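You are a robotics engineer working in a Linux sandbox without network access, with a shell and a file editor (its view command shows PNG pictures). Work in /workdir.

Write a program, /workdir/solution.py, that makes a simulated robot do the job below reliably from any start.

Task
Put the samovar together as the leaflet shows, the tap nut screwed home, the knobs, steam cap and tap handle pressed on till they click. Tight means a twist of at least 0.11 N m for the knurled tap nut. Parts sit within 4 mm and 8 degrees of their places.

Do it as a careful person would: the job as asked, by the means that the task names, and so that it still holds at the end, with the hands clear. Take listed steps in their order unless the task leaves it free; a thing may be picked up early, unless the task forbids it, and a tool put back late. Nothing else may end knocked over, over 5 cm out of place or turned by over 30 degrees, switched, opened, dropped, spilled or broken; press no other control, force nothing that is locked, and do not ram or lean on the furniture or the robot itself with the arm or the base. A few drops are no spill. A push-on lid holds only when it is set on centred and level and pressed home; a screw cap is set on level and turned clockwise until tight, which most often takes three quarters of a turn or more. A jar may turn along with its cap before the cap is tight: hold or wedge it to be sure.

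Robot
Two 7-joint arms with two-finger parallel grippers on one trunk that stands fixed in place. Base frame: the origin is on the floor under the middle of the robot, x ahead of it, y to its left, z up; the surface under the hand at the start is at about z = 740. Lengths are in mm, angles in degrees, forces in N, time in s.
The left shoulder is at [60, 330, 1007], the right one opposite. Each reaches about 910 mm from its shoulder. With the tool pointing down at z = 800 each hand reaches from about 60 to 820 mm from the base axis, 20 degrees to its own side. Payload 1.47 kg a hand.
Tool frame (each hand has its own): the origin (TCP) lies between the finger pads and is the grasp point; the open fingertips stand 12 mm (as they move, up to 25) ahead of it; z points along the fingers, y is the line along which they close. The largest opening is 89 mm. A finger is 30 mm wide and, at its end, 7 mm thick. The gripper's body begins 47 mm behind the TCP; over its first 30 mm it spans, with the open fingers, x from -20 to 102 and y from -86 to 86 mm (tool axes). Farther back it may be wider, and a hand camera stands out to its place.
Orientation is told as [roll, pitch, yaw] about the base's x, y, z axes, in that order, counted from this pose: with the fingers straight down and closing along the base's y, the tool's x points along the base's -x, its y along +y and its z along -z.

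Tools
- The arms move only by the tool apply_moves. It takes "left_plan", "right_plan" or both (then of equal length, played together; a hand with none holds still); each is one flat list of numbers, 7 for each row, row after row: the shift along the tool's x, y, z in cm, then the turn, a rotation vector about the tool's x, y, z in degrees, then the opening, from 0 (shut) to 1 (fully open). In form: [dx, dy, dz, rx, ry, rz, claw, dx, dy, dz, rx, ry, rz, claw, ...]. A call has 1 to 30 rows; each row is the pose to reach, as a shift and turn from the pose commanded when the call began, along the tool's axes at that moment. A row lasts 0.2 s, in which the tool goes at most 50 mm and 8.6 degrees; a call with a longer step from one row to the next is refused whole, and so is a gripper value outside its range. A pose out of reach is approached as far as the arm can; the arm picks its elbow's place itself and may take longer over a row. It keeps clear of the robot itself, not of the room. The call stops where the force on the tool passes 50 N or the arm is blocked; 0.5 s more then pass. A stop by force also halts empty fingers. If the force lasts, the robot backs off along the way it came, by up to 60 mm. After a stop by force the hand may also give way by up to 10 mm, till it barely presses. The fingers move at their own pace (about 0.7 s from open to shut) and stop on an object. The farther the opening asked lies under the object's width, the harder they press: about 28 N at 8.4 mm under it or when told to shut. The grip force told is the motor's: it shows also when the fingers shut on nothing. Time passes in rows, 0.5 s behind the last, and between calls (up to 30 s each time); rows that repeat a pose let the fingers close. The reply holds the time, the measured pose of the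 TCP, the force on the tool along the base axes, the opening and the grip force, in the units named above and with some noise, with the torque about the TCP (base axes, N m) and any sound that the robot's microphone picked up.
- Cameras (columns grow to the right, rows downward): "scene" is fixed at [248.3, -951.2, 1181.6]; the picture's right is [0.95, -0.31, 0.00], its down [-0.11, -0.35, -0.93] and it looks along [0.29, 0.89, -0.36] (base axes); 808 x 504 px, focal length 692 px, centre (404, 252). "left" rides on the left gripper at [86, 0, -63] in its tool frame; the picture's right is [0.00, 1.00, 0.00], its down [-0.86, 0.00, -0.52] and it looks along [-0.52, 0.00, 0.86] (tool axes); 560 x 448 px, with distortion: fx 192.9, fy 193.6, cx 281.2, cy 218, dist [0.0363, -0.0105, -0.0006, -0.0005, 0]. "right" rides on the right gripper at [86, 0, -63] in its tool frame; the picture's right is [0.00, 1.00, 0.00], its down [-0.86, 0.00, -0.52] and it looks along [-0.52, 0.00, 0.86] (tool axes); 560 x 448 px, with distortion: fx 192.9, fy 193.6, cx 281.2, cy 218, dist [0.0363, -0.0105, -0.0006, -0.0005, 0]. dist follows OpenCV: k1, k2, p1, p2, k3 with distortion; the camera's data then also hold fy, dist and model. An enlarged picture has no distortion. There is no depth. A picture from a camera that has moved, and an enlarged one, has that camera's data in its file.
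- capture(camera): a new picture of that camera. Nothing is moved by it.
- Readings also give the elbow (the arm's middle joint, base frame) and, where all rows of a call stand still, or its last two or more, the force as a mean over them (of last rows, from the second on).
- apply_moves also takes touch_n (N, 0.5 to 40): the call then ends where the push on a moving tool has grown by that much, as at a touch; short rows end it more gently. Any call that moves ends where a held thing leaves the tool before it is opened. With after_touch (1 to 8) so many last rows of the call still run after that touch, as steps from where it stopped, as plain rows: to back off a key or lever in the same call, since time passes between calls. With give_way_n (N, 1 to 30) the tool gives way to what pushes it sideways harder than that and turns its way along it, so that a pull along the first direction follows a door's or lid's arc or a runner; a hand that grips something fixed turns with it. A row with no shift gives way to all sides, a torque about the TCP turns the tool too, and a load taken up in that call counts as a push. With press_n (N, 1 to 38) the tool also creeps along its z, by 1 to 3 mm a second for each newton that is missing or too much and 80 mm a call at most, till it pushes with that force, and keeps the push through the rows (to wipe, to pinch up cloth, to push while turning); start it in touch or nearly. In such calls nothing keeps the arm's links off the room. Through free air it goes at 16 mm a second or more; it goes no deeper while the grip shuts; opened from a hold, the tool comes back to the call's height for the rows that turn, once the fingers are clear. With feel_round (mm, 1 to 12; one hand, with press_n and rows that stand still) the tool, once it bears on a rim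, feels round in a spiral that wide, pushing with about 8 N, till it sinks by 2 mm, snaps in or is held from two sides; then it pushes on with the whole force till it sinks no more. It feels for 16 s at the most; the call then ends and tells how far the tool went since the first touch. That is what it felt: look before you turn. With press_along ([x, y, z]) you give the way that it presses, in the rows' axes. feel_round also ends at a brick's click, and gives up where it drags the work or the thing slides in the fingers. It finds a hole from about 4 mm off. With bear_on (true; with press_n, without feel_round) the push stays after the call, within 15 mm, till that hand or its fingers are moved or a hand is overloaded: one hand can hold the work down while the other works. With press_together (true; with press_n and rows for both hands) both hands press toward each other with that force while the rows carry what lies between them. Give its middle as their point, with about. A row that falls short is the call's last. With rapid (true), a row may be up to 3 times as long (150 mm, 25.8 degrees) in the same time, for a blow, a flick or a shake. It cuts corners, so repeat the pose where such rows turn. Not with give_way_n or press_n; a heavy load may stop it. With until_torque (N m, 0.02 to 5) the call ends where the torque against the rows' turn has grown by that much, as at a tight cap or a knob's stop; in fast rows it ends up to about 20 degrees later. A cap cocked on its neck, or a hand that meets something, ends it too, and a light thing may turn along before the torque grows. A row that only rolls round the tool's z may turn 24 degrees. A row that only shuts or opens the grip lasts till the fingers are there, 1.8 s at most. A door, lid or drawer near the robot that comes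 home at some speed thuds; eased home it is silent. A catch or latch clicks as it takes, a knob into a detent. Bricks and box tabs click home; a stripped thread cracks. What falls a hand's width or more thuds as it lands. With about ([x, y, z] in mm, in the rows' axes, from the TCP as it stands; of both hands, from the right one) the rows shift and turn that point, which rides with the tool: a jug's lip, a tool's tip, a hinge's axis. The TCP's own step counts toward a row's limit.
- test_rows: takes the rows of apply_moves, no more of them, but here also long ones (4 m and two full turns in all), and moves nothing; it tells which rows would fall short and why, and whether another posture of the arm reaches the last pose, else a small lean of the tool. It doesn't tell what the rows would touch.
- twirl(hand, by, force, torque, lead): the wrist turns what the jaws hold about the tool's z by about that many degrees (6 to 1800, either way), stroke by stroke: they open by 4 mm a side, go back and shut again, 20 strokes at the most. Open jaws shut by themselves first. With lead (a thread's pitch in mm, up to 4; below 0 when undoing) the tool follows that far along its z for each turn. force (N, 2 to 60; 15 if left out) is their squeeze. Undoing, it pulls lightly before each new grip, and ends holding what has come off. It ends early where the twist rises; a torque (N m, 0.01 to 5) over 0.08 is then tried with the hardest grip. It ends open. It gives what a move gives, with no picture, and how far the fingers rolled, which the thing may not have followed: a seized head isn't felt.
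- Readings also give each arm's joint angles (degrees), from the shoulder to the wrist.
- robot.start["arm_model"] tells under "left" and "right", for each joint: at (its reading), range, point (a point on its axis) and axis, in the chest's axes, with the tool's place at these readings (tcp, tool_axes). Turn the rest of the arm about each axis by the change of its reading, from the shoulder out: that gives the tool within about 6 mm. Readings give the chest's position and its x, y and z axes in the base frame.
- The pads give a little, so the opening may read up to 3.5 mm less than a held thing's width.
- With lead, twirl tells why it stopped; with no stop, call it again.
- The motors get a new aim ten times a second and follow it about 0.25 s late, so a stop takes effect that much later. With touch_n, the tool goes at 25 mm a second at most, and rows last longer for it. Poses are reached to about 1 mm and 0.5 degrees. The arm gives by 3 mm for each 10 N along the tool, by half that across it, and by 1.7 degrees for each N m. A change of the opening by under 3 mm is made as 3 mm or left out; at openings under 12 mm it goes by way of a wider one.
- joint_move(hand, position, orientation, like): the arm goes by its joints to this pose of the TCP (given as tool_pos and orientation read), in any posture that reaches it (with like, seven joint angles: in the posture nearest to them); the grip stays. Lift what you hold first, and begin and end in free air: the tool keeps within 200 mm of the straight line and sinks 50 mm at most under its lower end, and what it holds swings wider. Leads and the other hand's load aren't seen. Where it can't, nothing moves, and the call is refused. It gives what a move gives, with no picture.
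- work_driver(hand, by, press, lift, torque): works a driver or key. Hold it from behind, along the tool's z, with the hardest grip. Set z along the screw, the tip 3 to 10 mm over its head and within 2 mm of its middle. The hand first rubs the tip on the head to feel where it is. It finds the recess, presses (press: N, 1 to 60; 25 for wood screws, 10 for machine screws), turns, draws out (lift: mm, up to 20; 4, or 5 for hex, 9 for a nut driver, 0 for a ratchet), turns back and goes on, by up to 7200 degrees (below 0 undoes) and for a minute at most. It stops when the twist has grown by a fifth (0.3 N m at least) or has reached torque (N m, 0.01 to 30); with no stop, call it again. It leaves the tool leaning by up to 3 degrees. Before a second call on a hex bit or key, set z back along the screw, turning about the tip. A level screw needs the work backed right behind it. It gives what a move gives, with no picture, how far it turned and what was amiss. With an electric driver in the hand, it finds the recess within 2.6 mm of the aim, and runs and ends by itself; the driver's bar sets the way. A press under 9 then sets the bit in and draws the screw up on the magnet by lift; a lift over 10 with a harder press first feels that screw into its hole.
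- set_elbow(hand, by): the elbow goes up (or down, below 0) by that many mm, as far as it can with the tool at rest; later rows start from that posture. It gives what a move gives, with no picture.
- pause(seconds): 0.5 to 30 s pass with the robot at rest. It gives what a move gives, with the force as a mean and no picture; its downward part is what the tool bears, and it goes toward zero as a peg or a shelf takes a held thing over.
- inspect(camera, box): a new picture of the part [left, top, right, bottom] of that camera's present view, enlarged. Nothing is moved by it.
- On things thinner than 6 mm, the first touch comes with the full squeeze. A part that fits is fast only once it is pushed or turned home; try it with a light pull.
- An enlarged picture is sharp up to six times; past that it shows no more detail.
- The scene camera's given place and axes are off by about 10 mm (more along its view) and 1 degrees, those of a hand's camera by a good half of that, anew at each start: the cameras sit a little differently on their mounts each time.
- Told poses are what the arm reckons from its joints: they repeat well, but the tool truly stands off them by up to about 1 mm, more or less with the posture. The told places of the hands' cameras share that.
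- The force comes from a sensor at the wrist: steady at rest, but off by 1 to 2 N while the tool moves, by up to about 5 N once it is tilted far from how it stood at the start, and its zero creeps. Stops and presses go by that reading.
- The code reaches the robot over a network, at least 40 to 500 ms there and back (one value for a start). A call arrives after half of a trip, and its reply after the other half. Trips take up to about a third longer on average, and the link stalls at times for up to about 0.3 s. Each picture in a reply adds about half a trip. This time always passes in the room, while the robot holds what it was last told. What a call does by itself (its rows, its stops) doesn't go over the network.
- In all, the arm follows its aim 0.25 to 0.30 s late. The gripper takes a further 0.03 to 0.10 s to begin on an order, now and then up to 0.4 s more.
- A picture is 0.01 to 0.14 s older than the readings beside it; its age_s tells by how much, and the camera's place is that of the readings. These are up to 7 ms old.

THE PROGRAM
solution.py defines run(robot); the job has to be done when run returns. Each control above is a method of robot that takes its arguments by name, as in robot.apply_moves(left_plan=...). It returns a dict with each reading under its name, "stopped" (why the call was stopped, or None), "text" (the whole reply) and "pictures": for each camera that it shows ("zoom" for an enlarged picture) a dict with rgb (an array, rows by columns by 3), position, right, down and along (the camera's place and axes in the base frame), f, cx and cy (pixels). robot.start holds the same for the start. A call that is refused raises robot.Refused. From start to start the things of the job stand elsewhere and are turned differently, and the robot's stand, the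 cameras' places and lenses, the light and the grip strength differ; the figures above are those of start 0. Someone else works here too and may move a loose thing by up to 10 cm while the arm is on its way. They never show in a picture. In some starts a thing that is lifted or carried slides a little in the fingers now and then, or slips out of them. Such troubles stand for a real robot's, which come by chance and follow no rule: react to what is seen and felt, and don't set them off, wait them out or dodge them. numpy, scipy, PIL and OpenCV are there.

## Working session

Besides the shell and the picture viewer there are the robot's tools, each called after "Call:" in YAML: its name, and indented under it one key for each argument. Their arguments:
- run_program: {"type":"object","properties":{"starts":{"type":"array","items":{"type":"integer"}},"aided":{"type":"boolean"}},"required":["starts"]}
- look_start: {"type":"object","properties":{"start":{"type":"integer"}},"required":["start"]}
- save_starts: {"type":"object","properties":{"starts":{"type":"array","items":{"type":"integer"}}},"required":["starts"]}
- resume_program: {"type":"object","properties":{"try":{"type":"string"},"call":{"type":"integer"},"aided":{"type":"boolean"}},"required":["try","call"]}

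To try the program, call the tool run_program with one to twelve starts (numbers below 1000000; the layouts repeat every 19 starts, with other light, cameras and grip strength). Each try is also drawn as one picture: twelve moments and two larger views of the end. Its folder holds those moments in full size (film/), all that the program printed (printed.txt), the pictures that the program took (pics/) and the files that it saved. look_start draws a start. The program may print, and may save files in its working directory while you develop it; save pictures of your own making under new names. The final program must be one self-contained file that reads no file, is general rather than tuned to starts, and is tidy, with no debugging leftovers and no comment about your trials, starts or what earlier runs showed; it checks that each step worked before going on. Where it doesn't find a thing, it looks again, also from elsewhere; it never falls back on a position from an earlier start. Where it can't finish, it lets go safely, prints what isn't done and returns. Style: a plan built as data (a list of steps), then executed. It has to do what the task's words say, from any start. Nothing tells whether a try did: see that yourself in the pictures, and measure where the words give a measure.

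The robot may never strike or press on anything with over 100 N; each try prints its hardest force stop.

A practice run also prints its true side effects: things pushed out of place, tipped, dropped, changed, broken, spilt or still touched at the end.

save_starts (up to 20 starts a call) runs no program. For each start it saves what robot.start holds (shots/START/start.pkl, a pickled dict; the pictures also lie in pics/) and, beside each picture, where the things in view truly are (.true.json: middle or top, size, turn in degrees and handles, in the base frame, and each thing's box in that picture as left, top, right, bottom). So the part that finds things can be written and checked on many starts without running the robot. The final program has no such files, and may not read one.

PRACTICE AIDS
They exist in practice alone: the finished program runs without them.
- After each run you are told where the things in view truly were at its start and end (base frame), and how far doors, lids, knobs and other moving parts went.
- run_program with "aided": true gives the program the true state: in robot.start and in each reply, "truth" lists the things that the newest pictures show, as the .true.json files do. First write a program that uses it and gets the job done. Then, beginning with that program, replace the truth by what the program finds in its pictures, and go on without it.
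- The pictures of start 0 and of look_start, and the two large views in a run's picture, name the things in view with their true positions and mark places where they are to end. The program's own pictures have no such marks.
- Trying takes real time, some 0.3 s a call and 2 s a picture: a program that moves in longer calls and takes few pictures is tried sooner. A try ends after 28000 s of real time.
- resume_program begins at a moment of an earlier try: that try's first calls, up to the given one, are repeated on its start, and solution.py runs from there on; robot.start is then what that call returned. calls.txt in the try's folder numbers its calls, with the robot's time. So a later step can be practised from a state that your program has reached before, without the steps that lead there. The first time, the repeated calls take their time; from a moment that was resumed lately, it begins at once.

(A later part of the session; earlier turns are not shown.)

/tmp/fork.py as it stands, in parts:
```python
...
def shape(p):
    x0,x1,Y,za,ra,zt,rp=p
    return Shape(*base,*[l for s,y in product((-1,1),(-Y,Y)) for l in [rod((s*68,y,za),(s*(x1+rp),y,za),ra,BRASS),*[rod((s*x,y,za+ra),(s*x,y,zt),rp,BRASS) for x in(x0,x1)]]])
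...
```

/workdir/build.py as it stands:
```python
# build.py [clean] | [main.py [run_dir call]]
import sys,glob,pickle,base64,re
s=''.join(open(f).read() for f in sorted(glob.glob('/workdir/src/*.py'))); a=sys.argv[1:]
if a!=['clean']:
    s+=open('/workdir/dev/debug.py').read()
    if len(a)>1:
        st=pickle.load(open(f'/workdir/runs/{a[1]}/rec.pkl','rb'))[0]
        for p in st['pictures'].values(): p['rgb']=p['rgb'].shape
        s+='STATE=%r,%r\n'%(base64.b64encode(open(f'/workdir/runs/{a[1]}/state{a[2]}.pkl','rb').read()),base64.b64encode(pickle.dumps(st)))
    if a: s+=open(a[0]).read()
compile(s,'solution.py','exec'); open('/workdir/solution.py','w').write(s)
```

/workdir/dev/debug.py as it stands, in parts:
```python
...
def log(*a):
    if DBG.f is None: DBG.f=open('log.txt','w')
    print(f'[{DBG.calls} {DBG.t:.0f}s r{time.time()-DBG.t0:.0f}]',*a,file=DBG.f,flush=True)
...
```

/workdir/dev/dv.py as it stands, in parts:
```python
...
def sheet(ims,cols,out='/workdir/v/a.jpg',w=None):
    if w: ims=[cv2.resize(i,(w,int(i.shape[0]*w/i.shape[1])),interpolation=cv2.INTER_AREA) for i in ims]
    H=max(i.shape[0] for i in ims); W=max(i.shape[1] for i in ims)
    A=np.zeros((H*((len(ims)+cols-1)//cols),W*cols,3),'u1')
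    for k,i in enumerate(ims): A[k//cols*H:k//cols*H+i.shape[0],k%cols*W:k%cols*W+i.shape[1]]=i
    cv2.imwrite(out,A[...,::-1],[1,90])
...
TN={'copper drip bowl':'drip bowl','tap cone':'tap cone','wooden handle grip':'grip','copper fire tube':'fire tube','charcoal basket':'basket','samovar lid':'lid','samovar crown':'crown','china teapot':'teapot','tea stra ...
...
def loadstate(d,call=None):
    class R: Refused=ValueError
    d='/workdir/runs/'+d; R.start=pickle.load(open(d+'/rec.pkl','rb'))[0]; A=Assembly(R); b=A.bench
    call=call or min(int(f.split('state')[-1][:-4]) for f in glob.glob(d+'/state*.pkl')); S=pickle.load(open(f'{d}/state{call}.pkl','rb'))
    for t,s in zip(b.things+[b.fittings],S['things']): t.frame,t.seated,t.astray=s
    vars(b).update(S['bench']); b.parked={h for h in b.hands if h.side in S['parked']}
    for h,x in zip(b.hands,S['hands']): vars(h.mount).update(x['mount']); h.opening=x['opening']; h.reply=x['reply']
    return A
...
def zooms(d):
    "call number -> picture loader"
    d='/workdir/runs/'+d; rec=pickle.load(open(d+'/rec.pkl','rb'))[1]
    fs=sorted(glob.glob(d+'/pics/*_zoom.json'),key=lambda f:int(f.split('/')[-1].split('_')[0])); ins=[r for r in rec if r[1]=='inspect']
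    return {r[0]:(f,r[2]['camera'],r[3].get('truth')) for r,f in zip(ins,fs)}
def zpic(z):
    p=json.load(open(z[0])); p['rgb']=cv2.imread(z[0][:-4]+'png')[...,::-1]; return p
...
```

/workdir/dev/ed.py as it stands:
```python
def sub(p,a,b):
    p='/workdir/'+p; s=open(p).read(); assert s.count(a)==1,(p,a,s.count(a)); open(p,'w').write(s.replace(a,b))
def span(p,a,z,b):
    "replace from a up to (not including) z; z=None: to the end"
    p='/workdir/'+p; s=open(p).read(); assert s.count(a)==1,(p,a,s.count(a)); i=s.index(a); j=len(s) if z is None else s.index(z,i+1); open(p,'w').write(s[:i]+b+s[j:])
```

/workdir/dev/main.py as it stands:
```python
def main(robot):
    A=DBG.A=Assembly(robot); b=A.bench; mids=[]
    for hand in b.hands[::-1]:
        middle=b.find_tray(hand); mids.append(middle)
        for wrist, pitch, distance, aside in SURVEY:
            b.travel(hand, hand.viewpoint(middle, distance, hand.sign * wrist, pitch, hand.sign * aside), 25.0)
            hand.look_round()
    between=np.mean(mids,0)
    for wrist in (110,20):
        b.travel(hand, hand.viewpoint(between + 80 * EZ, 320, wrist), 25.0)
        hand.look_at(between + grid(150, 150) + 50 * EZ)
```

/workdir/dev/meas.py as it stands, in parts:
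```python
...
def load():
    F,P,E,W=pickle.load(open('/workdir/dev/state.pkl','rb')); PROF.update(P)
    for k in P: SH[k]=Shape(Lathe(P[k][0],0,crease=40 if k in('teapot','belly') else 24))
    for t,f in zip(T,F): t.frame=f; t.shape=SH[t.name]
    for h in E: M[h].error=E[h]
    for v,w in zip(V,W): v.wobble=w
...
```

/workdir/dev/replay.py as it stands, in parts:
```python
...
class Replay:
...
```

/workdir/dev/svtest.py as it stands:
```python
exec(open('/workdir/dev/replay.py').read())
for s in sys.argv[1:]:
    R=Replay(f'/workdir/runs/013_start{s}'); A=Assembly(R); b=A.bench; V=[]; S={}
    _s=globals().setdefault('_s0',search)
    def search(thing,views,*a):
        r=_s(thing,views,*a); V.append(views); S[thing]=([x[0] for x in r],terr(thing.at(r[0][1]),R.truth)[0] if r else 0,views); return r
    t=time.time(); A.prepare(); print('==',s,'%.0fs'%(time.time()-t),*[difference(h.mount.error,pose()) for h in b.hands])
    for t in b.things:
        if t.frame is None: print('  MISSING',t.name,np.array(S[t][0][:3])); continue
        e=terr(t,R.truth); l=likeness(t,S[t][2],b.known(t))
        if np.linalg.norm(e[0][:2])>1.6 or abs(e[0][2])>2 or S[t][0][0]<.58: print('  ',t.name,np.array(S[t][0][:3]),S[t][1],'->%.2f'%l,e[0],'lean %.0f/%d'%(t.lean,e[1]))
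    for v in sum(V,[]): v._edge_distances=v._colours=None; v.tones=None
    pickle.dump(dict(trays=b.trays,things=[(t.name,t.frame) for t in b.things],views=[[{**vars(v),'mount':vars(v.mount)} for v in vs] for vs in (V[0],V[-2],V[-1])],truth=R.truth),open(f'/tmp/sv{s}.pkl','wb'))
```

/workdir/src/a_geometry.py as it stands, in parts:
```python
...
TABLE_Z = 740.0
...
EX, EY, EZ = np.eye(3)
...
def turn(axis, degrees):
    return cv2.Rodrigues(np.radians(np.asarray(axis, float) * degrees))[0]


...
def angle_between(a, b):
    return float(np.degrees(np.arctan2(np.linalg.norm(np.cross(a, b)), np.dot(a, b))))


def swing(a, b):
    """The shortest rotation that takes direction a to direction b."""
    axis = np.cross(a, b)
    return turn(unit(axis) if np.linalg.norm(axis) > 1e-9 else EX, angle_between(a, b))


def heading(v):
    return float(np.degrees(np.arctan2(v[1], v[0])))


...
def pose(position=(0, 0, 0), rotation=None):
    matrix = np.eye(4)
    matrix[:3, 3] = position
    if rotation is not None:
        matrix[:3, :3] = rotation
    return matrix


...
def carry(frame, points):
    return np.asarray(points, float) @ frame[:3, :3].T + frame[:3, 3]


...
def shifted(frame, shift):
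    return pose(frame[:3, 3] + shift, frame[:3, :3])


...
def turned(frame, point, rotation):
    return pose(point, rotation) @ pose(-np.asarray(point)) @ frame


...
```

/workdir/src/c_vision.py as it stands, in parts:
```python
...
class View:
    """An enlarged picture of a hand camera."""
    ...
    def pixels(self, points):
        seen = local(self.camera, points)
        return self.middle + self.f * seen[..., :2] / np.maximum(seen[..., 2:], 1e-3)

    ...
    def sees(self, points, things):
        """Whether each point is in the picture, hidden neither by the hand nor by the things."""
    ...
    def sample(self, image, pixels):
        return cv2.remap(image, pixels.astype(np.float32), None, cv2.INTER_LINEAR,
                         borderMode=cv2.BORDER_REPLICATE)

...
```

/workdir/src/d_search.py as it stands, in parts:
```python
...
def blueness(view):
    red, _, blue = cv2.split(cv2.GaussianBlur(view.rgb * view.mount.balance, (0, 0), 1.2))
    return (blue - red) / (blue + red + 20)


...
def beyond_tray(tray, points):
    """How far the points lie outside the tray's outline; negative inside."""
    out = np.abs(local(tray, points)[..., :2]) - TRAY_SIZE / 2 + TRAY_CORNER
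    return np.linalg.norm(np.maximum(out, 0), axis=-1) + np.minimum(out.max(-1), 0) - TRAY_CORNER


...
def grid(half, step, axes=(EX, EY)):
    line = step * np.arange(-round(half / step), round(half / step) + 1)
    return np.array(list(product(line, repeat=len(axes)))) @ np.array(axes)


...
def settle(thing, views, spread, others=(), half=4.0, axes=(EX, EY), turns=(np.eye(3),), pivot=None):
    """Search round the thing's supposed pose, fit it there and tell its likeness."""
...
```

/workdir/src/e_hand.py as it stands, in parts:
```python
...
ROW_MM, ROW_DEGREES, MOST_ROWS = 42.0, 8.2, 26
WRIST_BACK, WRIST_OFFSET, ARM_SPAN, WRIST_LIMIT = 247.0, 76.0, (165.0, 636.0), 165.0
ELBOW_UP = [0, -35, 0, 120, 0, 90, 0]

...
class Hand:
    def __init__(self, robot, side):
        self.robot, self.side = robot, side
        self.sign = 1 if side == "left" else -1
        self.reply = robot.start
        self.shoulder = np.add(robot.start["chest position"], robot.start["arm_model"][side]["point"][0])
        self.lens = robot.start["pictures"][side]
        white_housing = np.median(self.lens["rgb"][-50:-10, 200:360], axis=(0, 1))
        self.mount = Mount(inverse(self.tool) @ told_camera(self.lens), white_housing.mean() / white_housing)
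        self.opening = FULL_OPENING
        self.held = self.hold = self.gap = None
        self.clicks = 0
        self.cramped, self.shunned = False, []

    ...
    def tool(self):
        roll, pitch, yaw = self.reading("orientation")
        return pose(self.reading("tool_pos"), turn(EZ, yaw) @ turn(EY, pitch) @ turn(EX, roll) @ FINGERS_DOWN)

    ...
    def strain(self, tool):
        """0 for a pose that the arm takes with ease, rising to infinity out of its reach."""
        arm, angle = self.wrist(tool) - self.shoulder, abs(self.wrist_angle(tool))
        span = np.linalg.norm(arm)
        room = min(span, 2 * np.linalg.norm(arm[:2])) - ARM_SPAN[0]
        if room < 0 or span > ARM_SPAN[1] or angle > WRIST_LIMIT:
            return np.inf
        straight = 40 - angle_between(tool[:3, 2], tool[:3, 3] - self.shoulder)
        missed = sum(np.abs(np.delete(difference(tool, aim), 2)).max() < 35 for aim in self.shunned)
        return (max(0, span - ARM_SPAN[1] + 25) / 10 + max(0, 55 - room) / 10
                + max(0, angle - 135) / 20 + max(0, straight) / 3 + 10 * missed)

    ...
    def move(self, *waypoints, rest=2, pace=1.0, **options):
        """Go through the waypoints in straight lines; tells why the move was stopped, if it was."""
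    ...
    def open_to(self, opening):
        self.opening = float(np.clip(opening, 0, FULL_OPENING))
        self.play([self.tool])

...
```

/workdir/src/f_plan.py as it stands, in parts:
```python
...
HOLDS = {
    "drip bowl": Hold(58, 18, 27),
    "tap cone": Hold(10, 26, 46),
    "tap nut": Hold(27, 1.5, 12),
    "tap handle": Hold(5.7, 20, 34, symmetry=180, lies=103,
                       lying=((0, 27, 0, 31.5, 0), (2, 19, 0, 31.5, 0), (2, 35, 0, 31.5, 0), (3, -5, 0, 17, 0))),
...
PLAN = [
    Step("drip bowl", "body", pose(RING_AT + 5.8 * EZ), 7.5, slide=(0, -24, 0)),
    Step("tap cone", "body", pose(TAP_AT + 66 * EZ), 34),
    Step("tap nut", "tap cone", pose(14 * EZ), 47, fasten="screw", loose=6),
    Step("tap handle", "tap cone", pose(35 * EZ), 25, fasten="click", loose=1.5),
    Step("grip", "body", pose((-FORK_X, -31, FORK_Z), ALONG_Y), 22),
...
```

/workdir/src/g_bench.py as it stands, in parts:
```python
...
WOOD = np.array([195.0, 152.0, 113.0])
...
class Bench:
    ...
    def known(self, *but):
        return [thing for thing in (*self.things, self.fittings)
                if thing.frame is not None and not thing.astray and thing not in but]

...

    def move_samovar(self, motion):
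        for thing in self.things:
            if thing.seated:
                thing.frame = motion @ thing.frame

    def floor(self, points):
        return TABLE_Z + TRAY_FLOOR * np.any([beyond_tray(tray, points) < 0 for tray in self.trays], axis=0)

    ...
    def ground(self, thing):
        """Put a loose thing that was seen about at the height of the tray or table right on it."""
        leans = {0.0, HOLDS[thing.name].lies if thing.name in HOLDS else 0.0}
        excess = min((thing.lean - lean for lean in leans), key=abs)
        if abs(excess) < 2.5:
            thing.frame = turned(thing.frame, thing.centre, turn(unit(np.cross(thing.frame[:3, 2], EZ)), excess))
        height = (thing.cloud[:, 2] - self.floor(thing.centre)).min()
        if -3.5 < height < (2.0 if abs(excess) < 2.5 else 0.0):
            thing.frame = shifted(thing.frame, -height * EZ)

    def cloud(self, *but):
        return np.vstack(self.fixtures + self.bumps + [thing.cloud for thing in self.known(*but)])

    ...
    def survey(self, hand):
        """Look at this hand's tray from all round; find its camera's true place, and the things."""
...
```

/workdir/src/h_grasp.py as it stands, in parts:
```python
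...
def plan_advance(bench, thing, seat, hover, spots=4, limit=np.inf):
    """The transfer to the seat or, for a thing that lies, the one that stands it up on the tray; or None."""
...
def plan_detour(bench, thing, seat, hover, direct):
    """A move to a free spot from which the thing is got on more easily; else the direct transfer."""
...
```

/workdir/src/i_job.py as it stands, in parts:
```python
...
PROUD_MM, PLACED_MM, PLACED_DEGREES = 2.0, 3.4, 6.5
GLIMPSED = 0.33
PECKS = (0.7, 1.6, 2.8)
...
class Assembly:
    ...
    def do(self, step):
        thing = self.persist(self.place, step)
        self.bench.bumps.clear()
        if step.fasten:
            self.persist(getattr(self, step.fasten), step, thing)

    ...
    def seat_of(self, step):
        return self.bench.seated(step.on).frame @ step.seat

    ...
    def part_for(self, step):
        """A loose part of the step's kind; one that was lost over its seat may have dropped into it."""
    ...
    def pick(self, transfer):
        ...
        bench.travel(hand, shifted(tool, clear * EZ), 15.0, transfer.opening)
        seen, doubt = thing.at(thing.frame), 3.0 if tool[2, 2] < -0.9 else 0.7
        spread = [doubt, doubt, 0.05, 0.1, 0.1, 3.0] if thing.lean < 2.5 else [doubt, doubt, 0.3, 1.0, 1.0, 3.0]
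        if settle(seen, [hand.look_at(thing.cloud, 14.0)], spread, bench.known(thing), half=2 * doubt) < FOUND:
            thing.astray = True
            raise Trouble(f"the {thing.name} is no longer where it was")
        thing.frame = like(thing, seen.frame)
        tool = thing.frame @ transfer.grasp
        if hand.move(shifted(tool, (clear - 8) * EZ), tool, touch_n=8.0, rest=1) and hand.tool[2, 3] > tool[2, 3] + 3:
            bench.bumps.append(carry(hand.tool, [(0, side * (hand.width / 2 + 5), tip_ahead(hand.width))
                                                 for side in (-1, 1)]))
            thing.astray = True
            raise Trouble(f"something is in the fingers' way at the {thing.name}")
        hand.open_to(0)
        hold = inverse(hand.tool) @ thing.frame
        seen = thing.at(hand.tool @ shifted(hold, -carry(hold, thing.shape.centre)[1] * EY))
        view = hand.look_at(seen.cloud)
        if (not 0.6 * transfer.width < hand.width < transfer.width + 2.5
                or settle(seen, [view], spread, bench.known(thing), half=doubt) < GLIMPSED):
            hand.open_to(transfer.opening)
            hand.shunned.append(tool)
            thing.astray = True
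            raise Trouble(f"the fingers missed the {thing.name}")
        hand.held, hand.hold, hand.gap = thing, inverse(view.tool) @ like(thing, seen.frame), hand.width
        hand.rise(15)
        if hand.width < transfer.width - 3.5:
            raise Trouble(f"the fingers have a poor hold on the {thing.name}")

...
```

```bash
cd /workdir && W=150 ./lg 016_start56 395 445 ' [lr] [0-9]+ (t[0-9.]+ )?\[[^a-z]*w [^a-z]*j7 [-0-9.]+ $' | cut -c1-150; cat > /tmp/t4.py <<'E'
import pickle,numpy as np
st,rec=pickle.load(open('/workdir/runs/016_start56/rec.pkl','rb'))
for c,n,k,r in rec:
    if c in (359,361,369,374,375,377,409,416,424): print(c,r['left_tool_pos'],r['left_orientation'],r['left_elbow'],'R',r['right_elbow'],r['right_joint angles'])
import glob
print(open('/workdir/runs/016_start56/log.txt').read().count('other arm'))
E
python3 /tmp/t4.py; grep -c "other arm" runs/01[456]*/log.txt | grep -v ":0"; grep -ho "row [0-9]*: [a-z ']*" runs/016*/log.txt | sed 's/row [0-9]*: //' | sort | uniq -c
```

```text
[398] search knob [0.87 0.24 0.23 0.2] [245.32 -263.19 739.45] lean 0 (([0.3 ,-0.21,-0.55]),0,-11.0)
[405] see study knob 0.85 [0.31 0.37 0.7 -0.14 0.26 -1.61] at [245.62 -262.82 740.15] lean 0.2 err (([0.66,0.18,0.15]),0,-11.0)
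[405] plan knob left cost 8.6 tilt 18>18 open 40 to [469.26 23.41 897.]
[407] l 28 [241.5,-230.6,814.4] [1.4,17.5,150.8] F [0.9,-0.4,-0.7] w 39.9 0.0 j7 76.8 left hand out of reach,approached as far as the arm can: row 26 
[408] l 3 t8.0 [241.7,-230.2,814.7] [1.4,17.5,150.9] F [0.9,-0.3,-0.7] w 39.9 0.0 j7 76.8 left hand out of reach,approached as far as the arm can: row
[409] l 3 t8.0 [241.7,-230.2,814.7] [1.4,17.5,150.9] F [0.8,-0.4,-0.8] w 39.9 0.1 j7 76.8 left hand out of reach,approached as far as the arm can: row
[409] !! trouble in place the left hand fell short of its aim
[411] l 27 [327.4,484.6,1081.2] [-0.1,0.4,-102.4] F [0.6,-0.8,-1.0] Tz 0.03 w 88.9 0.1 j7 61.0 
[412] l 4 [327.1,484.7,1116.8] [-0.1,0.4,-102.4] F [0.6,-0.7,-0.9] Tz 0.03 w 88.9 0.0 j7 60.4 
[413] l 0 {'hand': 'left','position': '.','like': '.','orientation': '.'} [349.7,459.7,1117.2] [-0.1,-0.2,-155.8] F [0.4,-0.4,-1.1] w 88.9 0.0 j7 5.5 
[413] plan knob left cost 11.6 tilt -10>-10 open 34 to [469.26 23.41 897.]
[414] l 27 [246.0,-250.5,889.5] [-0.5,-9.9,60.2] F [0.5,-0.7,-1.2] Tz 0.04 w 33.8 0.0 j7 -29.7 left hand out of reach,approached as far as the arm can
[415] l 5 t8.0 [245.6,-251.4,884.9] [-0.7,-9.8,60.3] F [0.6,-0.7,-1.0] Tz 0.05 w 33.8 0.0 j7 -29.4 left hand out of reach,approached as far as the arm
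[416] l 4 t8.0 [245.6,-251.2,884.9] [-0.7,-9.8,60.3] F [0.5,-0.9,-1.0] Tz 0.05 w 33.8 0.1 j7 -29.4 left hand out of reach,approached as far as the arm
[416] !! trouble in place the left hand fell short of its aim
[417] l 5 t10.0 [245.4,-251.1,904.9] [-0.6,-10.0,60.0] F [0.6,-0.7,-1.2] Tz 0.04 w 33.8 0.1 j7 -16.5 
[418] l 1 [246.4,-250.8,921.1] [-0.6,-10.0,60.1] F [0.6,-0.7,-1.1] Tz 0.05 w 33.8 0.1 j7 -16.9 
[421] l 0 {'hand': 'left','position': '.','like': '.','orientation': '.'} [349.7,460.2,1117.1] [0.1,-0.1,-155.9] F [0.5,-0.5,-1.1] w 88.9 0.1 j7 5.3 
[421] plan knob left cost 11.8 tilt 10>10 open 34 to [469.26 23.41 897.]
[422] l 27 [247.8,-237.8,870.0] [-0.2,9.7,-138.6] F [0.5,-0.5,-1.0] Tz 0.03 w 33.8 0.1 j7 134.6 left hand out of reach,approached as far as the arm ca
[423] l 4 t8.0 [245.3,-246.8,847.9] [-0.1,9.7,-138.4] F [0.5,-0.5,-1.3] Tz 0.05 w 33.8 0.0 j7 135.7 left hand out of reach,approached as far as the ar
[424] l 4 t8.0 [245.8,-246.5,848.4] [-0.1,9.7,-138.1] F [0.7,-0.8,-1.1] Tz 0.04 w 33.8 0.0 j7 135.9 left hand out of reach,approached as far as the ar
[424] !! trouble in place the left hand fell short of its aim
[425] l 5 t10.0 [245.4,-246.6,864.5] [-0.1,9.7,-138.1] F [0.7,-0.9,-1.1] Tz 0.04 w 33.8 0.1 j7 135.2 left hand out of reach,approached as far as the a
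[428] l 0 {'hand': 'left','position': '.','like': '.','orientation': '.'} [350.5,459.8,1117.0] [-0.1,0.1,-155.8] F [0.8,-0.8,-1.0] w 88.5 0.0 j7 5.8 
[428] plan knob left cost 14.2 tilt 18>18 open 34 to [469.26 23.41 897.]
[432] see pick knob 0.85 [-0.24 0.05 -0. 0. -0. 0.] at [245.42 -262.77 740.] lean 0.0 err (([0.42,0.23,-0.]),0,-11.0)
[435] see pick knob 0.71 [0.1 -0.06 -0. 0. 0. 0.] at [245.53 -262.73 740.] lean 0.0 err (([0.53,0.27,-0.]),0,-11.0)
[440] see follow_slide knob 0.85 [-0.07 -0.31 -1.77 -0.65 0.18 0.01] at [468.86 23.36 916.12] lean 0.9 err (([0.9 ,0.53,0.12]),0,64.0)
[440] ! slid knob [-0.38 -0.01 1.74 -0. 0.67 -0.]
[440] see see_base lid 0.95 [1.92 1.52 -0. -0. 0. 0.23] at [470.82 -27.07 884.] lean 0.0 err (([0.82,0.93,-0.]),0,-90.0)
[441] l 11 t3.0 [473.1,32.1,936.3] [0.1,17.3,74.7] F [0.5,-0.5,-0.1] w 19.8 27.9 j7 -86.5 TOUCH11
[441] set knob proud 0.38
[444] see check knob 0.97 [0.3 0.47 -0.03 0.06 0.03 0.] at [471.26 25.4 897.96] lean 0.1 err (([0.27,0.39,-0.04]),0,64.0)
[445] l 5 [471.8,25.2,955.5] [-0.2,-0.2,77.0] F [0.9,-0.6,-1.0] Tz 0.03 w 0.0 22.4 j7 -64.7 
359 [332.6, 485.3, 1078.8] [0.1, 0.1, -52.7] [-38.1, 278.0, 1282.9] R [11.1, -209.1, 1273.9] [-59.6, -35.3, 21.1, 127.8, 12.1, 85.8, 20.2]
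361 [245.6, -222.6, 832.8] [1.1, 9.5, -169.2] [220.9, 177.0, 1204.9] R [11.1, -209.1, 1273.9] [-59.6, -35.3, 21.1, 127.8, 12.1, 85.8, 20.2]
369 [244.4, -228.2, 911.9] [-3.1, -17.0, -15.2] [128.0, 201.0, 1267.1] R [11.1, -209.1, 1273.9] [-59.6, -35.3, 21.0, 127.9, 12.1, 85.8, 20.2]
374 [241.1, -254.2, 810.2] [-0.2, 9.9, 139.4] [202.1, 160.0, 1206.0] R [11.1, -209.1, 1273.9] [-59.5, -35.3, 21.0, 127.9, 12.1, 85.8, 20.2]
375 [242.2, -259.4, 802.2] [0.5, 10.0, 139.0] [159.8, 142.7, 1216.1] R [11.1, -209.1, 1273.9] [-59.5, -35.3, 21.0, 127.9, 12.1, 85.8, 20.2]
377 [242.4, -259.5, 801.2] [0.5, 10.0, 139.0] [160.1, 142.1, 1214.9] R [11.1, -209.1, 1273.9] [-59.5, -35.3, 21.0, 127.9, 12.1, 85.8, 20.2]
409 [241.7, -230.2, 814.7] [1.4, 17.5, 150.9] [162.9, 173.2, 1238.1] R [12.8, -206.0, 1273.0] [-61.0, -35.7, 22.0, 127.8, 12.7, 86.1, 106.2]
416 [245.6, -251.2, 884.9] [-0.7, -9.8, 60.3] [181.1, 132.9, 1195.0] R [12.8, -206.0, 1273.0] [-60.9, -35.7, 22.0, 127.8, 12.7, 86.1, 106.2]
424 [245.8, -246.5, 848.4] [-0.1, 9.7, -138.1] [190.0, 138.0, 1194.0] R [12.8, -206.0, 1273.0] [-60.9, -35.7, 22.0, 127.8, 12.7, 86.1, 106.2]
19
runs/016_start56/log.txt:19
      3 the arm is stretched
     19 the arm would meet the other arm
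```

```bash
cd /workdir && cat > /tmp/e.py <<'E'
exec(open('/workdir/dev/ed.py').read())
sub('src/e_hand.py','''        self.shoulder = np.add(robot.start["chest position"], robot.start["arm_model"][side]["point"][0])
''','''        self.shoulder, self.other_shoulder = (
            np.add(robot.start["chest position"], robot.start["arm_model"][arm]["point"][0])
            for arm in ("left", "right")[::self.sign])
''')
sub('src/e_hand.py','''        room = min(span, 2 * np.linalg.norm(arm[:2])) - ARM_SPAN[0]
''','''        apart = np.linalg.norm((carry(tool, -WRIST_BACK * EZ) - self.other_shoulder)[:2])
        room = min(min(span, 2 * np.linalg.norm(arm[:2])) - ARM_SPAN[0], 2 * (apart - ARMS_APART))
''')
sub('src/e_hand.py','''WRIST_BACK, WRIST_OFFSET, ARM_SPAN, WRIST_LIMIT = 247.0, 76.0, (165.0, 636.0), 165.0
''','''WRIST_BACK, WRIST_OFFSET, WRIST_LIMIT = 247.0, 76.0, 165.0
ARM_SPAN, ARMS_APART = (165.0, 636.0), 185.0
''')
sub('src/i_job.py','''        if hand.move(shifted(tool, (clear - 8) * EZ), tool, touch_n=8.0, rest=1) and hand.tool[2, 3] > tool[2, 3] + 3:
''','''        hand.move(shifted(tool, (clear - 8) * EZ), tool, touch_n=8.0, rest=1)
        if hand.tool[2, 3] > tool[2, 3] + 3:
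''')
span('src/i_job.py','''        if (not 0.6 * transfer.width''','''            hand.open_to(transfer.opening)
''','''        least = FAINT if abs(hand.width - transfer.width + 0.5) < 1.5 else GLIMPSED
        if (not 0.6 * transfer.width < hand.width < transfer.width + 2.5
                or settle(seen, [view], spread, bench.known(thing), half=doubt) < least):
''')
sub('src/i_job.py','GLIMPSED = 0.33','FAINT, GLIMPSED = 0.18, 0.33')
sub('src/i_job.py','''        self.bench.bumps.clear()
        if step.fasten''','''        self.bench.forget_mishaps()
        if step.fasten''')
sub('src/i_job.py','''        bench.bumps.clear()
        thing.astray''','''        bench.forget_mishaps()
        thing.astray''')
sub('src/g_bench.py','''    def move_samovar(''','''    def forget_mishaps(self):
        self.bumps.clear()
        for hand in self.hands:
            hand.shunned.clear()

    def move_samovar(''')
span('src/g_bench.py','''        leans = {0.0, HOLDS''','''            thing.frame = shifted(thing.frame, -height''','''        lies, axis = HOLDS[thing.name].lies if thing.name in HOLDS else 0.0, thing.frame[:3, 2]
        if thing.lean < 2.5:
            thing.frame = turned(thing.frame, thing.centre, swing(axis, EZ))
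        elif abs(thing.lean - lies) < 2.5:
            thing.frame = pose(thing.centre, turn(EZ, heading(axis) + 90) @ turn(EX, lies)) @ pose(-thing.shape.centre)
        height = (thing.cloud[:, 2] - self.floor(thing.centre)).min()
        if -3.5 < height < (2.0 if round(thing.lean) in (0, lies) else 0.0):
''')
E
python3 /tmp/e.py; cat > /tmp/t3.py <<'E'
exec(open('/workdir/dev/dv.py').read())
A=loadstate('016_start56',357); b=A.bench; st=PLAN[10]; t=A.part_for(st); print(t.centre)
t0=time.time(); w=plan_advance(b,t,A.seat_of(st),st.hover)
for w in (w,plan_detour(b,t,A.seat_of(st),st.hover,w)):
    print(w and (w.cost,w.hand.side,w.width,w.opening,w.goal[:3,3],angle_between((t.frame@w.grasp)[:3,2],-EZ)),time.time()-t0)
E
OMP_NUM_THREADS=1 python3 /tmp/t3.py; python3 dev/seat.py 016_start42 016_start43 016_start44 016_start45 016_start49 016_start53 016_start54 016_start56 | cut -c1-220
```

```text
[ 245.72 -262.77  751.  ]
(np.float64(13.56048573584557), 'left', 20, 34, array([469.26,  23.41, 897.  ]), 17.999999999999996) 34.94582533836365
(np.float64(13.56048573584557), 'left', 20, 34, array([469.26,  23.41, 897.  ]), 17.999999999999996) 34.946141481399536
drip bowl 42:t(0.5)|43:t(1.5)|44:t(1.4)|45:t(0.2)|49:!t(1.1)|53:t(-0.2)|54:tt(1.0)|56:ttt(1.7) B2
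tap cone 42:st(0.3)|43:t(-0.0)|44:t(-0.5)|45:t(0.0)|49:t(-0.0)|53:t(-0.5)|54:t(-0.6)|56:t(-1.2)
tap nut 42:t(-0.0)|43:t(0.2)|44:st(1.1)|45:t(-0.1)|49:t(0.3)|53:t(-2.3)|54:t(-0.1)|56:t(1.5)
tap handl 42:!!t(-0.3)*|43:t(-0.1)*|44:sst(1.9)*|45:t(-0.1)*|49:t(-0.1)*|53:t(-0.5)*|54:t(-0.4)*|56:t(-0.4)*
grip 42:tt(1.2)|43:t(-0.7)|44:t(-1.1)|45:t(0.0)|49:t(-0.7)|53:t(0.3)|54:tt(-0.1)|56:t(-0.5)
grip 42:t(0.4)|43:t(-1.1)|44:t(-0.1)|45:t(0.0)|49:t(1.1)|53:t(-0.6)|54:t(0.1)|56:t(-0.1)
fire tube 42:t(0.1)|43:st(-0.6)|44:t(0.1)|45:t(0.6)|49:t(-0.0)|53:t(0.4)|54:t(-0.2)|56:st(-1.1)
basket 42:t(-0.3)|43:t(-0.0)|44:tt(-0.3)|45:tt(0.1)|49:t(0.1)|53:!tt(-0.3)|54:tt(-0.4)|56:t(-0.6)
lid 42:tt(0.2)|43:tt(0.4)|44:tt(-0.7)|45:tt(0.7)|49:tt(-0.2)|53:tt(-0.4)|54:tt(-0.1)|56:stt(0.3)
steam cap 42:st(0.3)*|43:t(0.4)*|44:tst(-0.4)*|45:t(0.3)*|49:t(0.5)*|53:t(-0.0)*|54:t(-0.3)*|56:t(0.1)*
knob 42:t(0.6)*|43:t(0.7)*|44:t(0.1)*|45:t(0.1)*|49:t(0.1)*|53:t(0.2)*|54:t(0.3)*|56:!!!!!!st(0.4)*
knob 42:t(0.5)*|43:t(0.5)*|44:stt(0.0)*|45:t(0.9)*|49:t(0.5)*|53:t(0.3)*|54:t(-0.2)*|56:t(0.2)*
crown 42:t(0.1)|43:t(0.0)|44:t(-0.4)|45:t(0.4)|49:t(0.5)|53:st(-0.4)|54:t(-0.2)|56:!t(0.3)
teapot 42:t(0.6)|43:t(0.2)|44:t(0.2)|45:t(0.4)|49:t(0.5)|53:t(-0.3)|54:!t(-0.2)|56:t(0.3)
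strainer 42:t(-0.0)|43:t(0.1)|44:t(-0.5)|45:t(-0.6)|49:t(0.1)|53:t(-0.1)|54:t(-0.1)|56:t(-0.1)
teapot li 42:t(-0.2)|43:t(-0.1)|44:st(0.4)|45:t(0.1)|49:t(0.2)|53:t(-0.1)|54:t(0.1)|56:t(-0.2)
```

View /workdir/runs/016_start42/film.png

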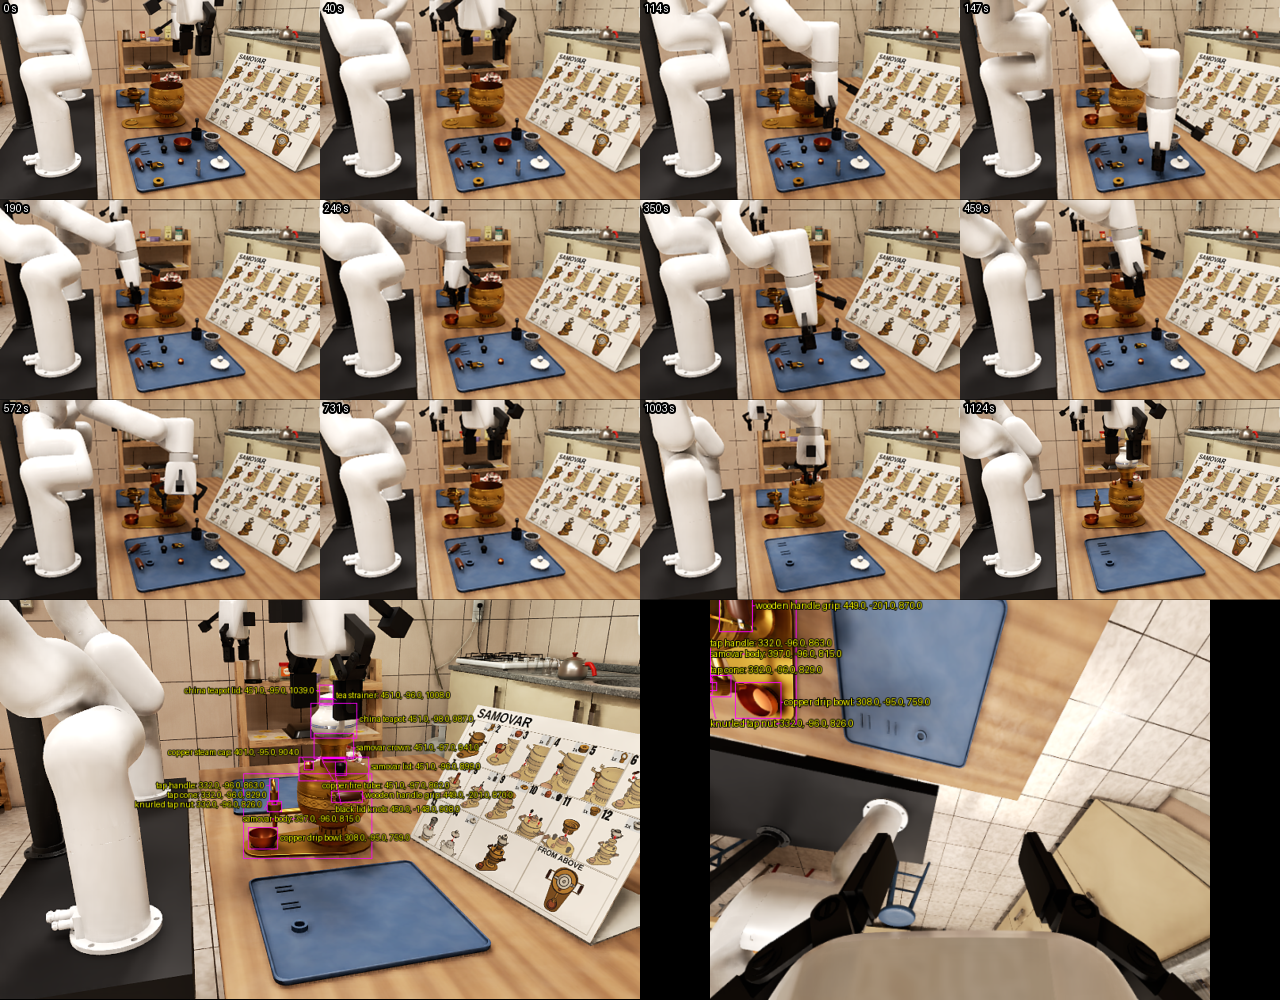

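```bash
cd /workdir && export OMP_NUM_THREADS=1; (timeout 550 python3 dev/svtest.py 19 > /tmp/o1 2>&1 & timeout 550 python3 dev/svtest.py 33 > /tmp/o2 2>&1; wait); tail -n 12 /tmp/o1 /tmp/o2 | cut -c1-200; python3 - <<'E'
exec(open('/workdir/dev/dv.py').read())
for s in (19,33):
    D=pickle.load(open(f'/tmp/sv{s}.pkl','rb'))
    for n,f in D['things']:
        if n in('lid','teapot','body') and f is not None: print(s,n,round(heading(f[:3,0]),1),[q['yaw'] for q in D['truth'] if TN.get(q['name'])==n])
E
python3 build.py
```

```text
==> /tmp/o1 <==
== 19 81s [  4.09   4.55 -11.2    0.01   0.73   0.39] [ 1.67  5.06 -0.25 -0.06 -0.7   0.05]
   fire tube [0.58 0.31 0.26] [ 0.77  1.95 -0.65] ->0.86 [-0.05  0.25  0.  ] lean 0/0
   knob [0.54 0.41 0.34] [ 4.4  -0.19  0.1 ] ->0.84 [ 0.09 -0.47  0.  ] lean 0/0

==> /tmp/o2 <==
  File "/workdir/src/i_job.py", line 20, in persist
    return action(*arguments)
  File "/workdir/src/g_bench.py", line 163, in survey
    wood = np.vstack([view.sample(view.rgb, view.pixels(ground[(beyond > 10) & view.sees(ground, ())])[None])[0]
                      ~~~~~~~~~~~^^^^^^^^^^^^^^^^^^^^^^^^^^^^^^^^^^^^^^^^^^^^^^^^^^^^^^^^^^^^^^^^^^^^^^^^^^^^
  File "/workdir/src/c_vision.py", line 134, in sample
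    return cv2.remap(image, pixels.astype(np.float32), None, cv2.INTER_LINEAR,
           ~~~~~~~~~^^^^^^^^^^^^^^^^^^^^^^^^^^^^^^^^^^^^^^^^^^^^^^^^^^^^^^^^^^
                     borderMode=cv2.BORDER_REPLICATE)
                     ^^^^^^^^^^^^^^^^^^^^^^^^^^^^^^^^
cv2.error: OpenCV(4.12.0) /io/opencv/modules/imgproc/src/imgwarp.cpp:1703: error: (-215:Assertion failed) !_map1.empty() in function 'remap'

19 body 178.4 [178.0]
19 teapot 7.3 [7.0]
19 lid -91.3 [-91.0]
33 body -91.2 [-91.0]
33 teapot 82.1 [82.0]
33 lid 174.0 [174.0]
```

```bash
cd /workdir && export OMP_NUM_THREADS=1; head -12 /tmp/o2 | cut -c1-160; cat > /tmp/t5.py <<'E'
exec(open('/workdir/dev/replay.py').read())
R=Replay('/workdir/runs/013_start33'); A=Assembly(R); b=A.bench; ims=[]
_tr=tray_region
def tray_region(view,near):
    r=_tr(view,near); print(R.i,view.mount.balance,near,r[0]); im=view.rgb.copy(); m=blueness(view)>0.08; im[m]=im[m]//2+np.array([0,100,0],'u1'); ims.append(im); return r
search=lambda *a:[]
try:
    for h in b.hands: b.survey(h); print(b.trays[-1][:3,3])
except Exception as e: print(repr(e)[:100])
sheet(ims[:10],5,w=280)
E
python3 /tmp/t5.py
```

```text
Traceback (most recent call last):
  File "/workdir/dev/svtest.py", line 7, in <module>
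    t=time.time(); A.prepare(); print('==',s,'%.0fs'%(time.time()-t),*[difference(h.mount.error,pose()) for h in b.hands])
                   ~~~~~~~~~^^
  File "/workdir/src/i_job.py", line 41, in prepare
    self.persist(bench.survey, hand)
    ~~~~~~~~~~~~^^^^^^^^^^^^^^^^^^^^
  File "/workdir/src/i_job.py", line 20, in persist
    return action(*arguments)
  File "/workdir/src/g_bench.py", line 163, in survey
    wood = np.vstack([view.sample(view.rgb, view.pixels(ground[(beyond > 10) & view.sees(ground, ())])[None])[0]
                      ~~~~~~~~~~~^^^^^^^^^^^^^^^^^^^^^^^^^^^^^^^^^^^^^^^^^^^^^^^^^^^^^^^^^^^^^^^^^^^^^^^^^^^^
1 [0.92 0.97 1.13] [449.9 300.1 740. ] [323.4  388.92]
17 [0.92 0.97 1.13] [323.4  388.92] [612.86 360.38]
17 [0.92 0.97 1.13] [323.4  388.92] [611.66 390.53]
17 [0.92 0.97 1.13] [323.4  388.92] [600.98 366.14]
17 [0.92 0.97 1.13] [323.4  388.92] [606.6  354.16]
error("OpenCV(4.12.0) /io/opencv/modules/imgproc/src/imgwarp.cpp:1703: error: (-215:Assertion failed
```

View /workdir/v/a.jpg

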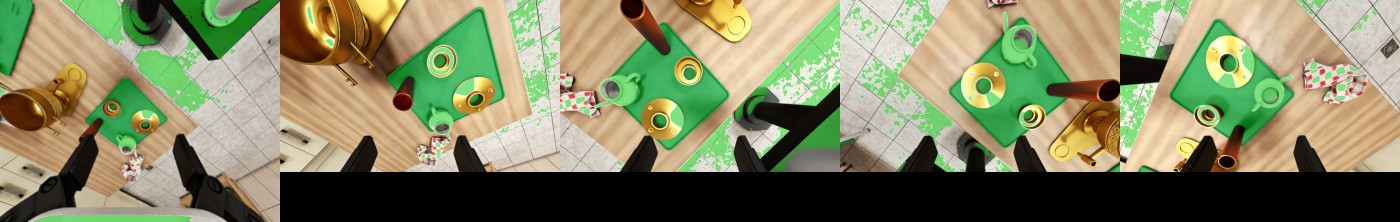

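```bash
cd /workdir && export OMP_NUM_THREADS=1; cat > /tmp/t6.py <<'E'
exec(open('/workdir/dev/dv.py').read())
import os
for d in sorted(os.listdir('/workdir/runs')):
    if d[:3] not in('014','015','016'): continue
    try: A=loadstate(d); b=A.bench; Z=zooms(d); assert len(b.trays)==2
    except Exception as e: continue
    o=d[-2:]
    for h,tray in zip(b.hands,b.trays):
        wh=np.median(h.lens["rgb"][-50:-10, 200:360], axis=(0, 1)); wood=h.mount.balance; h.mount.balance=wh.mean()/wh
        z=[Z[k] for k in Z if Z[k][1]==h.side][0]; v=View(zpic(z),h.mount,88.8); B=blueness(v).astype('f4')
        g=carry(tray,grid(200,4)); be=beyond_tray(tray,g); s=v.sees(g,b.known())
        T=v.sample(B,v.pixels(g[s&(be<-8)])[None])[0]; W=v.sample(B,v.pixels(g[s&(be>10)])[None])[0]
        f=grid(60,10)+[0,h.sign*150,740]; f=f[v.sees(f,())]; F=v.sample(B,v.pixels(f)[None])[0] if len(f) else [9]
        o+=' | hous r/b %.2f rel %.2f tray %.2f %.2f wood %.2f floor %.2f'%(wh[0]/wh[2],wh[0]/wh[2]*wood[0]/wood[2],np.percentile(T,10),np.median(T),np.median(W),np.median(F))
    print(o)
E
python3 /tmp/t6.py
```

```text
20 | hous r/b 1.22 rel 1.32 tray 0.10 0.23 wood -0.14 floor 9.00 | hous r/b 1.23 rel 1.38 tray 0.23 0.25 wood -0.11 floor 9.00
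21 | hous r/b 0.98 rel 1.14 tray 0.08 0.20 wood -0.21 floor 9.00 | hous r/b 1.18 rel 1.30 tray 0.23 0.27 wood -0.17 floor 9.00
22 | hous r/b 1.26 rel 1.43 tray 0.17 0.28 wood -0.10 floor 9.00 | hous r/b 1.04 rel 1.15 tray 0.15 0.18 wood -0.19 floor 9.00
31 | hous r/b 1.13 rel 1.15 tray 0.07 0.19 wood -0.20 floor 9.00 | hous r/b 1.09 rel 1.20 tray 0.15 0.20 wood -0.21 floor 9.00
38 | hous r/b 1.14 rel 1.20 tray 0.08 0.20 wood -0.19 floor 9.00 | hous r/b 1.33 rel 1.37 tray 0.21 0.24 wood -0.13 floor 9.00
39 | hous r/b 1.31 rel 1.41 tray 0.16 0.27 wood -0.12 floor 9.00 | hous r/b 1.19 rel 1.19 tray 0.15 0.18 wood -0.17 floor 9.00
40 | hous r/b 1.07 rel 1.03 tray 0.07 0.18 wood -0.26 floor 9.00 | hous r/b 1.13 rel 1.16 tray 0.16 0.19 wood -0.19 floor 9.00
41 | hous r/b 1.06 rel 1.23 tray 0.15 0.26 wood -0.18 floor 9.00 | hous r/b 1.00 rel 1.19 tray 0.21 0.24 wood -0.22 floor 9.00
46 | hous r/b 1.10 rel 1.22 tray 0.11 0.25 wood -0.16 floor 9.00 | hous r/b 1.08 rel 1.30 tray 0.23 0.27 wood -0.15 floor 9.00
47 | hous r/b 1.11 rel 1.10 tray 0.06 0.19 wood -0.24 floor 9.00 | hous r/b 1.06 rel 1.20 tray 0.15 0.18 wood -0.24 floor 9.00
48 | hous r/b 1.37 rel 1.36 tray 0.16 0.27 wood -0.14 floor 9.00 | hous r/b 1.14 rel 1.21 tray 0.17 0.20 wood -0.16 floor 9.00
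52 | hous r/b 1.13 rel 1.38 tray 0.21 0.31 wood -0.14 floor 9.00 | hous r/b 0.98 rel 1.20 tray 0.25 0.28 wood -0.20 floor 9.00
55 | hous r/b 1.37 rel 1.21 tray 0.15 0.25 wood -0.18 floor 9.00 | hous r/b 1.06 rel 1.09 tray 0.12 0.16 wood -0.22 floor 9.00
39 | hous r/b 1.31 rel 1.41 tray 0.16 0.27 wood -0.12 floor 9.00 | hous r/b 1.19 rel 1.19 tray 0.15 0.18 wood -0.17 floor 9.00
42 | hous r/b 1.39 rel 1.11 tray 0.08 0.21 wood -0.20 floor 9.00 | hous r/b 1.19 rel 1.14 tray 0.16 0.19 wood -0.18 floor 9.00
43 | hous r/b 1.26 rel 1.41 tray 0.12 0.26 wood -0.11 floor 9.00 | hous r/b 1.06 rel 1.23 tray 0.17 0.20 wood -0.15 floor 9.00
44 | hous r/b 1.21 rel 1.20 tray 0.11 0.23 wood -0.18 floor 9.00 | hous r/b 1.03 rel 1.06 tray 0.17 0.20 wood -0.20 floor 9.00
45 | hous r/b 1.20 rel 1.36 tray 0.14 0.24 wood -0.13 floor 9.00 | hous r/b 1.28 rel 1.29 tray 0.23 0.26 wood -0.15 floor 9.00
49 | hous r/b 1.05 rel 1.14 tray 0.14 0.24 wood -0.21 floor 9.00 | hous r/b 1.32 rel 1.38 tray 0.29 0.32 wood -0.14 floor 9.00
51 | hous r/b 1.34 rel 1.45 tray 0.18 0.29 wood -0.11 floor 9.00 | hous r/b 1.10 rel 1.24 tray 0.17 0.19 wood -0.15 floor 9.00
53 | hous r/b 1.25 rel 1.42 tray 0.18 0.27 wood -0.12 floor 9.00 | hous r/b 1.09 rel 1.22 tray 0.18 0.21 wood -0.21 floor 9.00
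54 | hous r/b 1.12 rel 1.03 tray 0.05 0.20 wood -0.24 floor 9.00 | hous r/b 1.11 rel 1.14 tray 0.21 0.25 wood -0.20 floor 9.00
56 | hous r/b 1.05 rel 1.21 tray 0.09 0.20 wood -0.17 floor 9.00 | hous r/b 1.13 rel 1.21 tray 0.15 0.18 wood -0.16 floor 9.00
```

```bash
cd /workdir && export OMP_NUM_THREADS=1; cat > /tmp/t6.py <<'E'
exec(open('/workdir/dev/dv.py').read())
import os
def wood_of(view,sign):
    table = grid(280, 10) + [540, sign*250, TABLE_Z]
    col=view.sample(view.rgb,view.pixels(table)[None])[0][view.sees(table,())]+1.
    warm=col[np.argsort(col[:,2]/col[:,0])]
    return np.median(warm[len(warm)//8:len(warm)//2],axis=0)
R=[]
for d in sorted(os.listdir('/workdir/runs')):
    if d[:3] not in('014','015','016'): continue
    try: A=loadstate(d); b=A.bench; Z=zooms(d); assert len(b.trays)==2
    except Exception as e: continue
    for h,tray in zip(b.hands,b.trays):
        z=[Z[k] for k in Z if Z[k][1]==h.side][0]; v=View(zpic(z),h.mount,88.8); r=WOOD/wood_of(v,h.sign)/h.mount.balance
        R.append([r[1],r[0]/r[1],r[2]/r[1]])
R=np.array(R).reshape(-1,6); print(R.mean(0),R.std(0),R.min(0),R.max(0),sep='\n')
E
python3 /tmp/t6.py
```

```text
[1.15 0.94 1.06 1.11 0.97 1.03]
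[0.07 0.02 0.02 0.09 0.03 0.02]
[1.03 0.92 1.02 0.91 0.89 1.  ]
[1.27 1.   1.1  1.27 1.   1.07]
```

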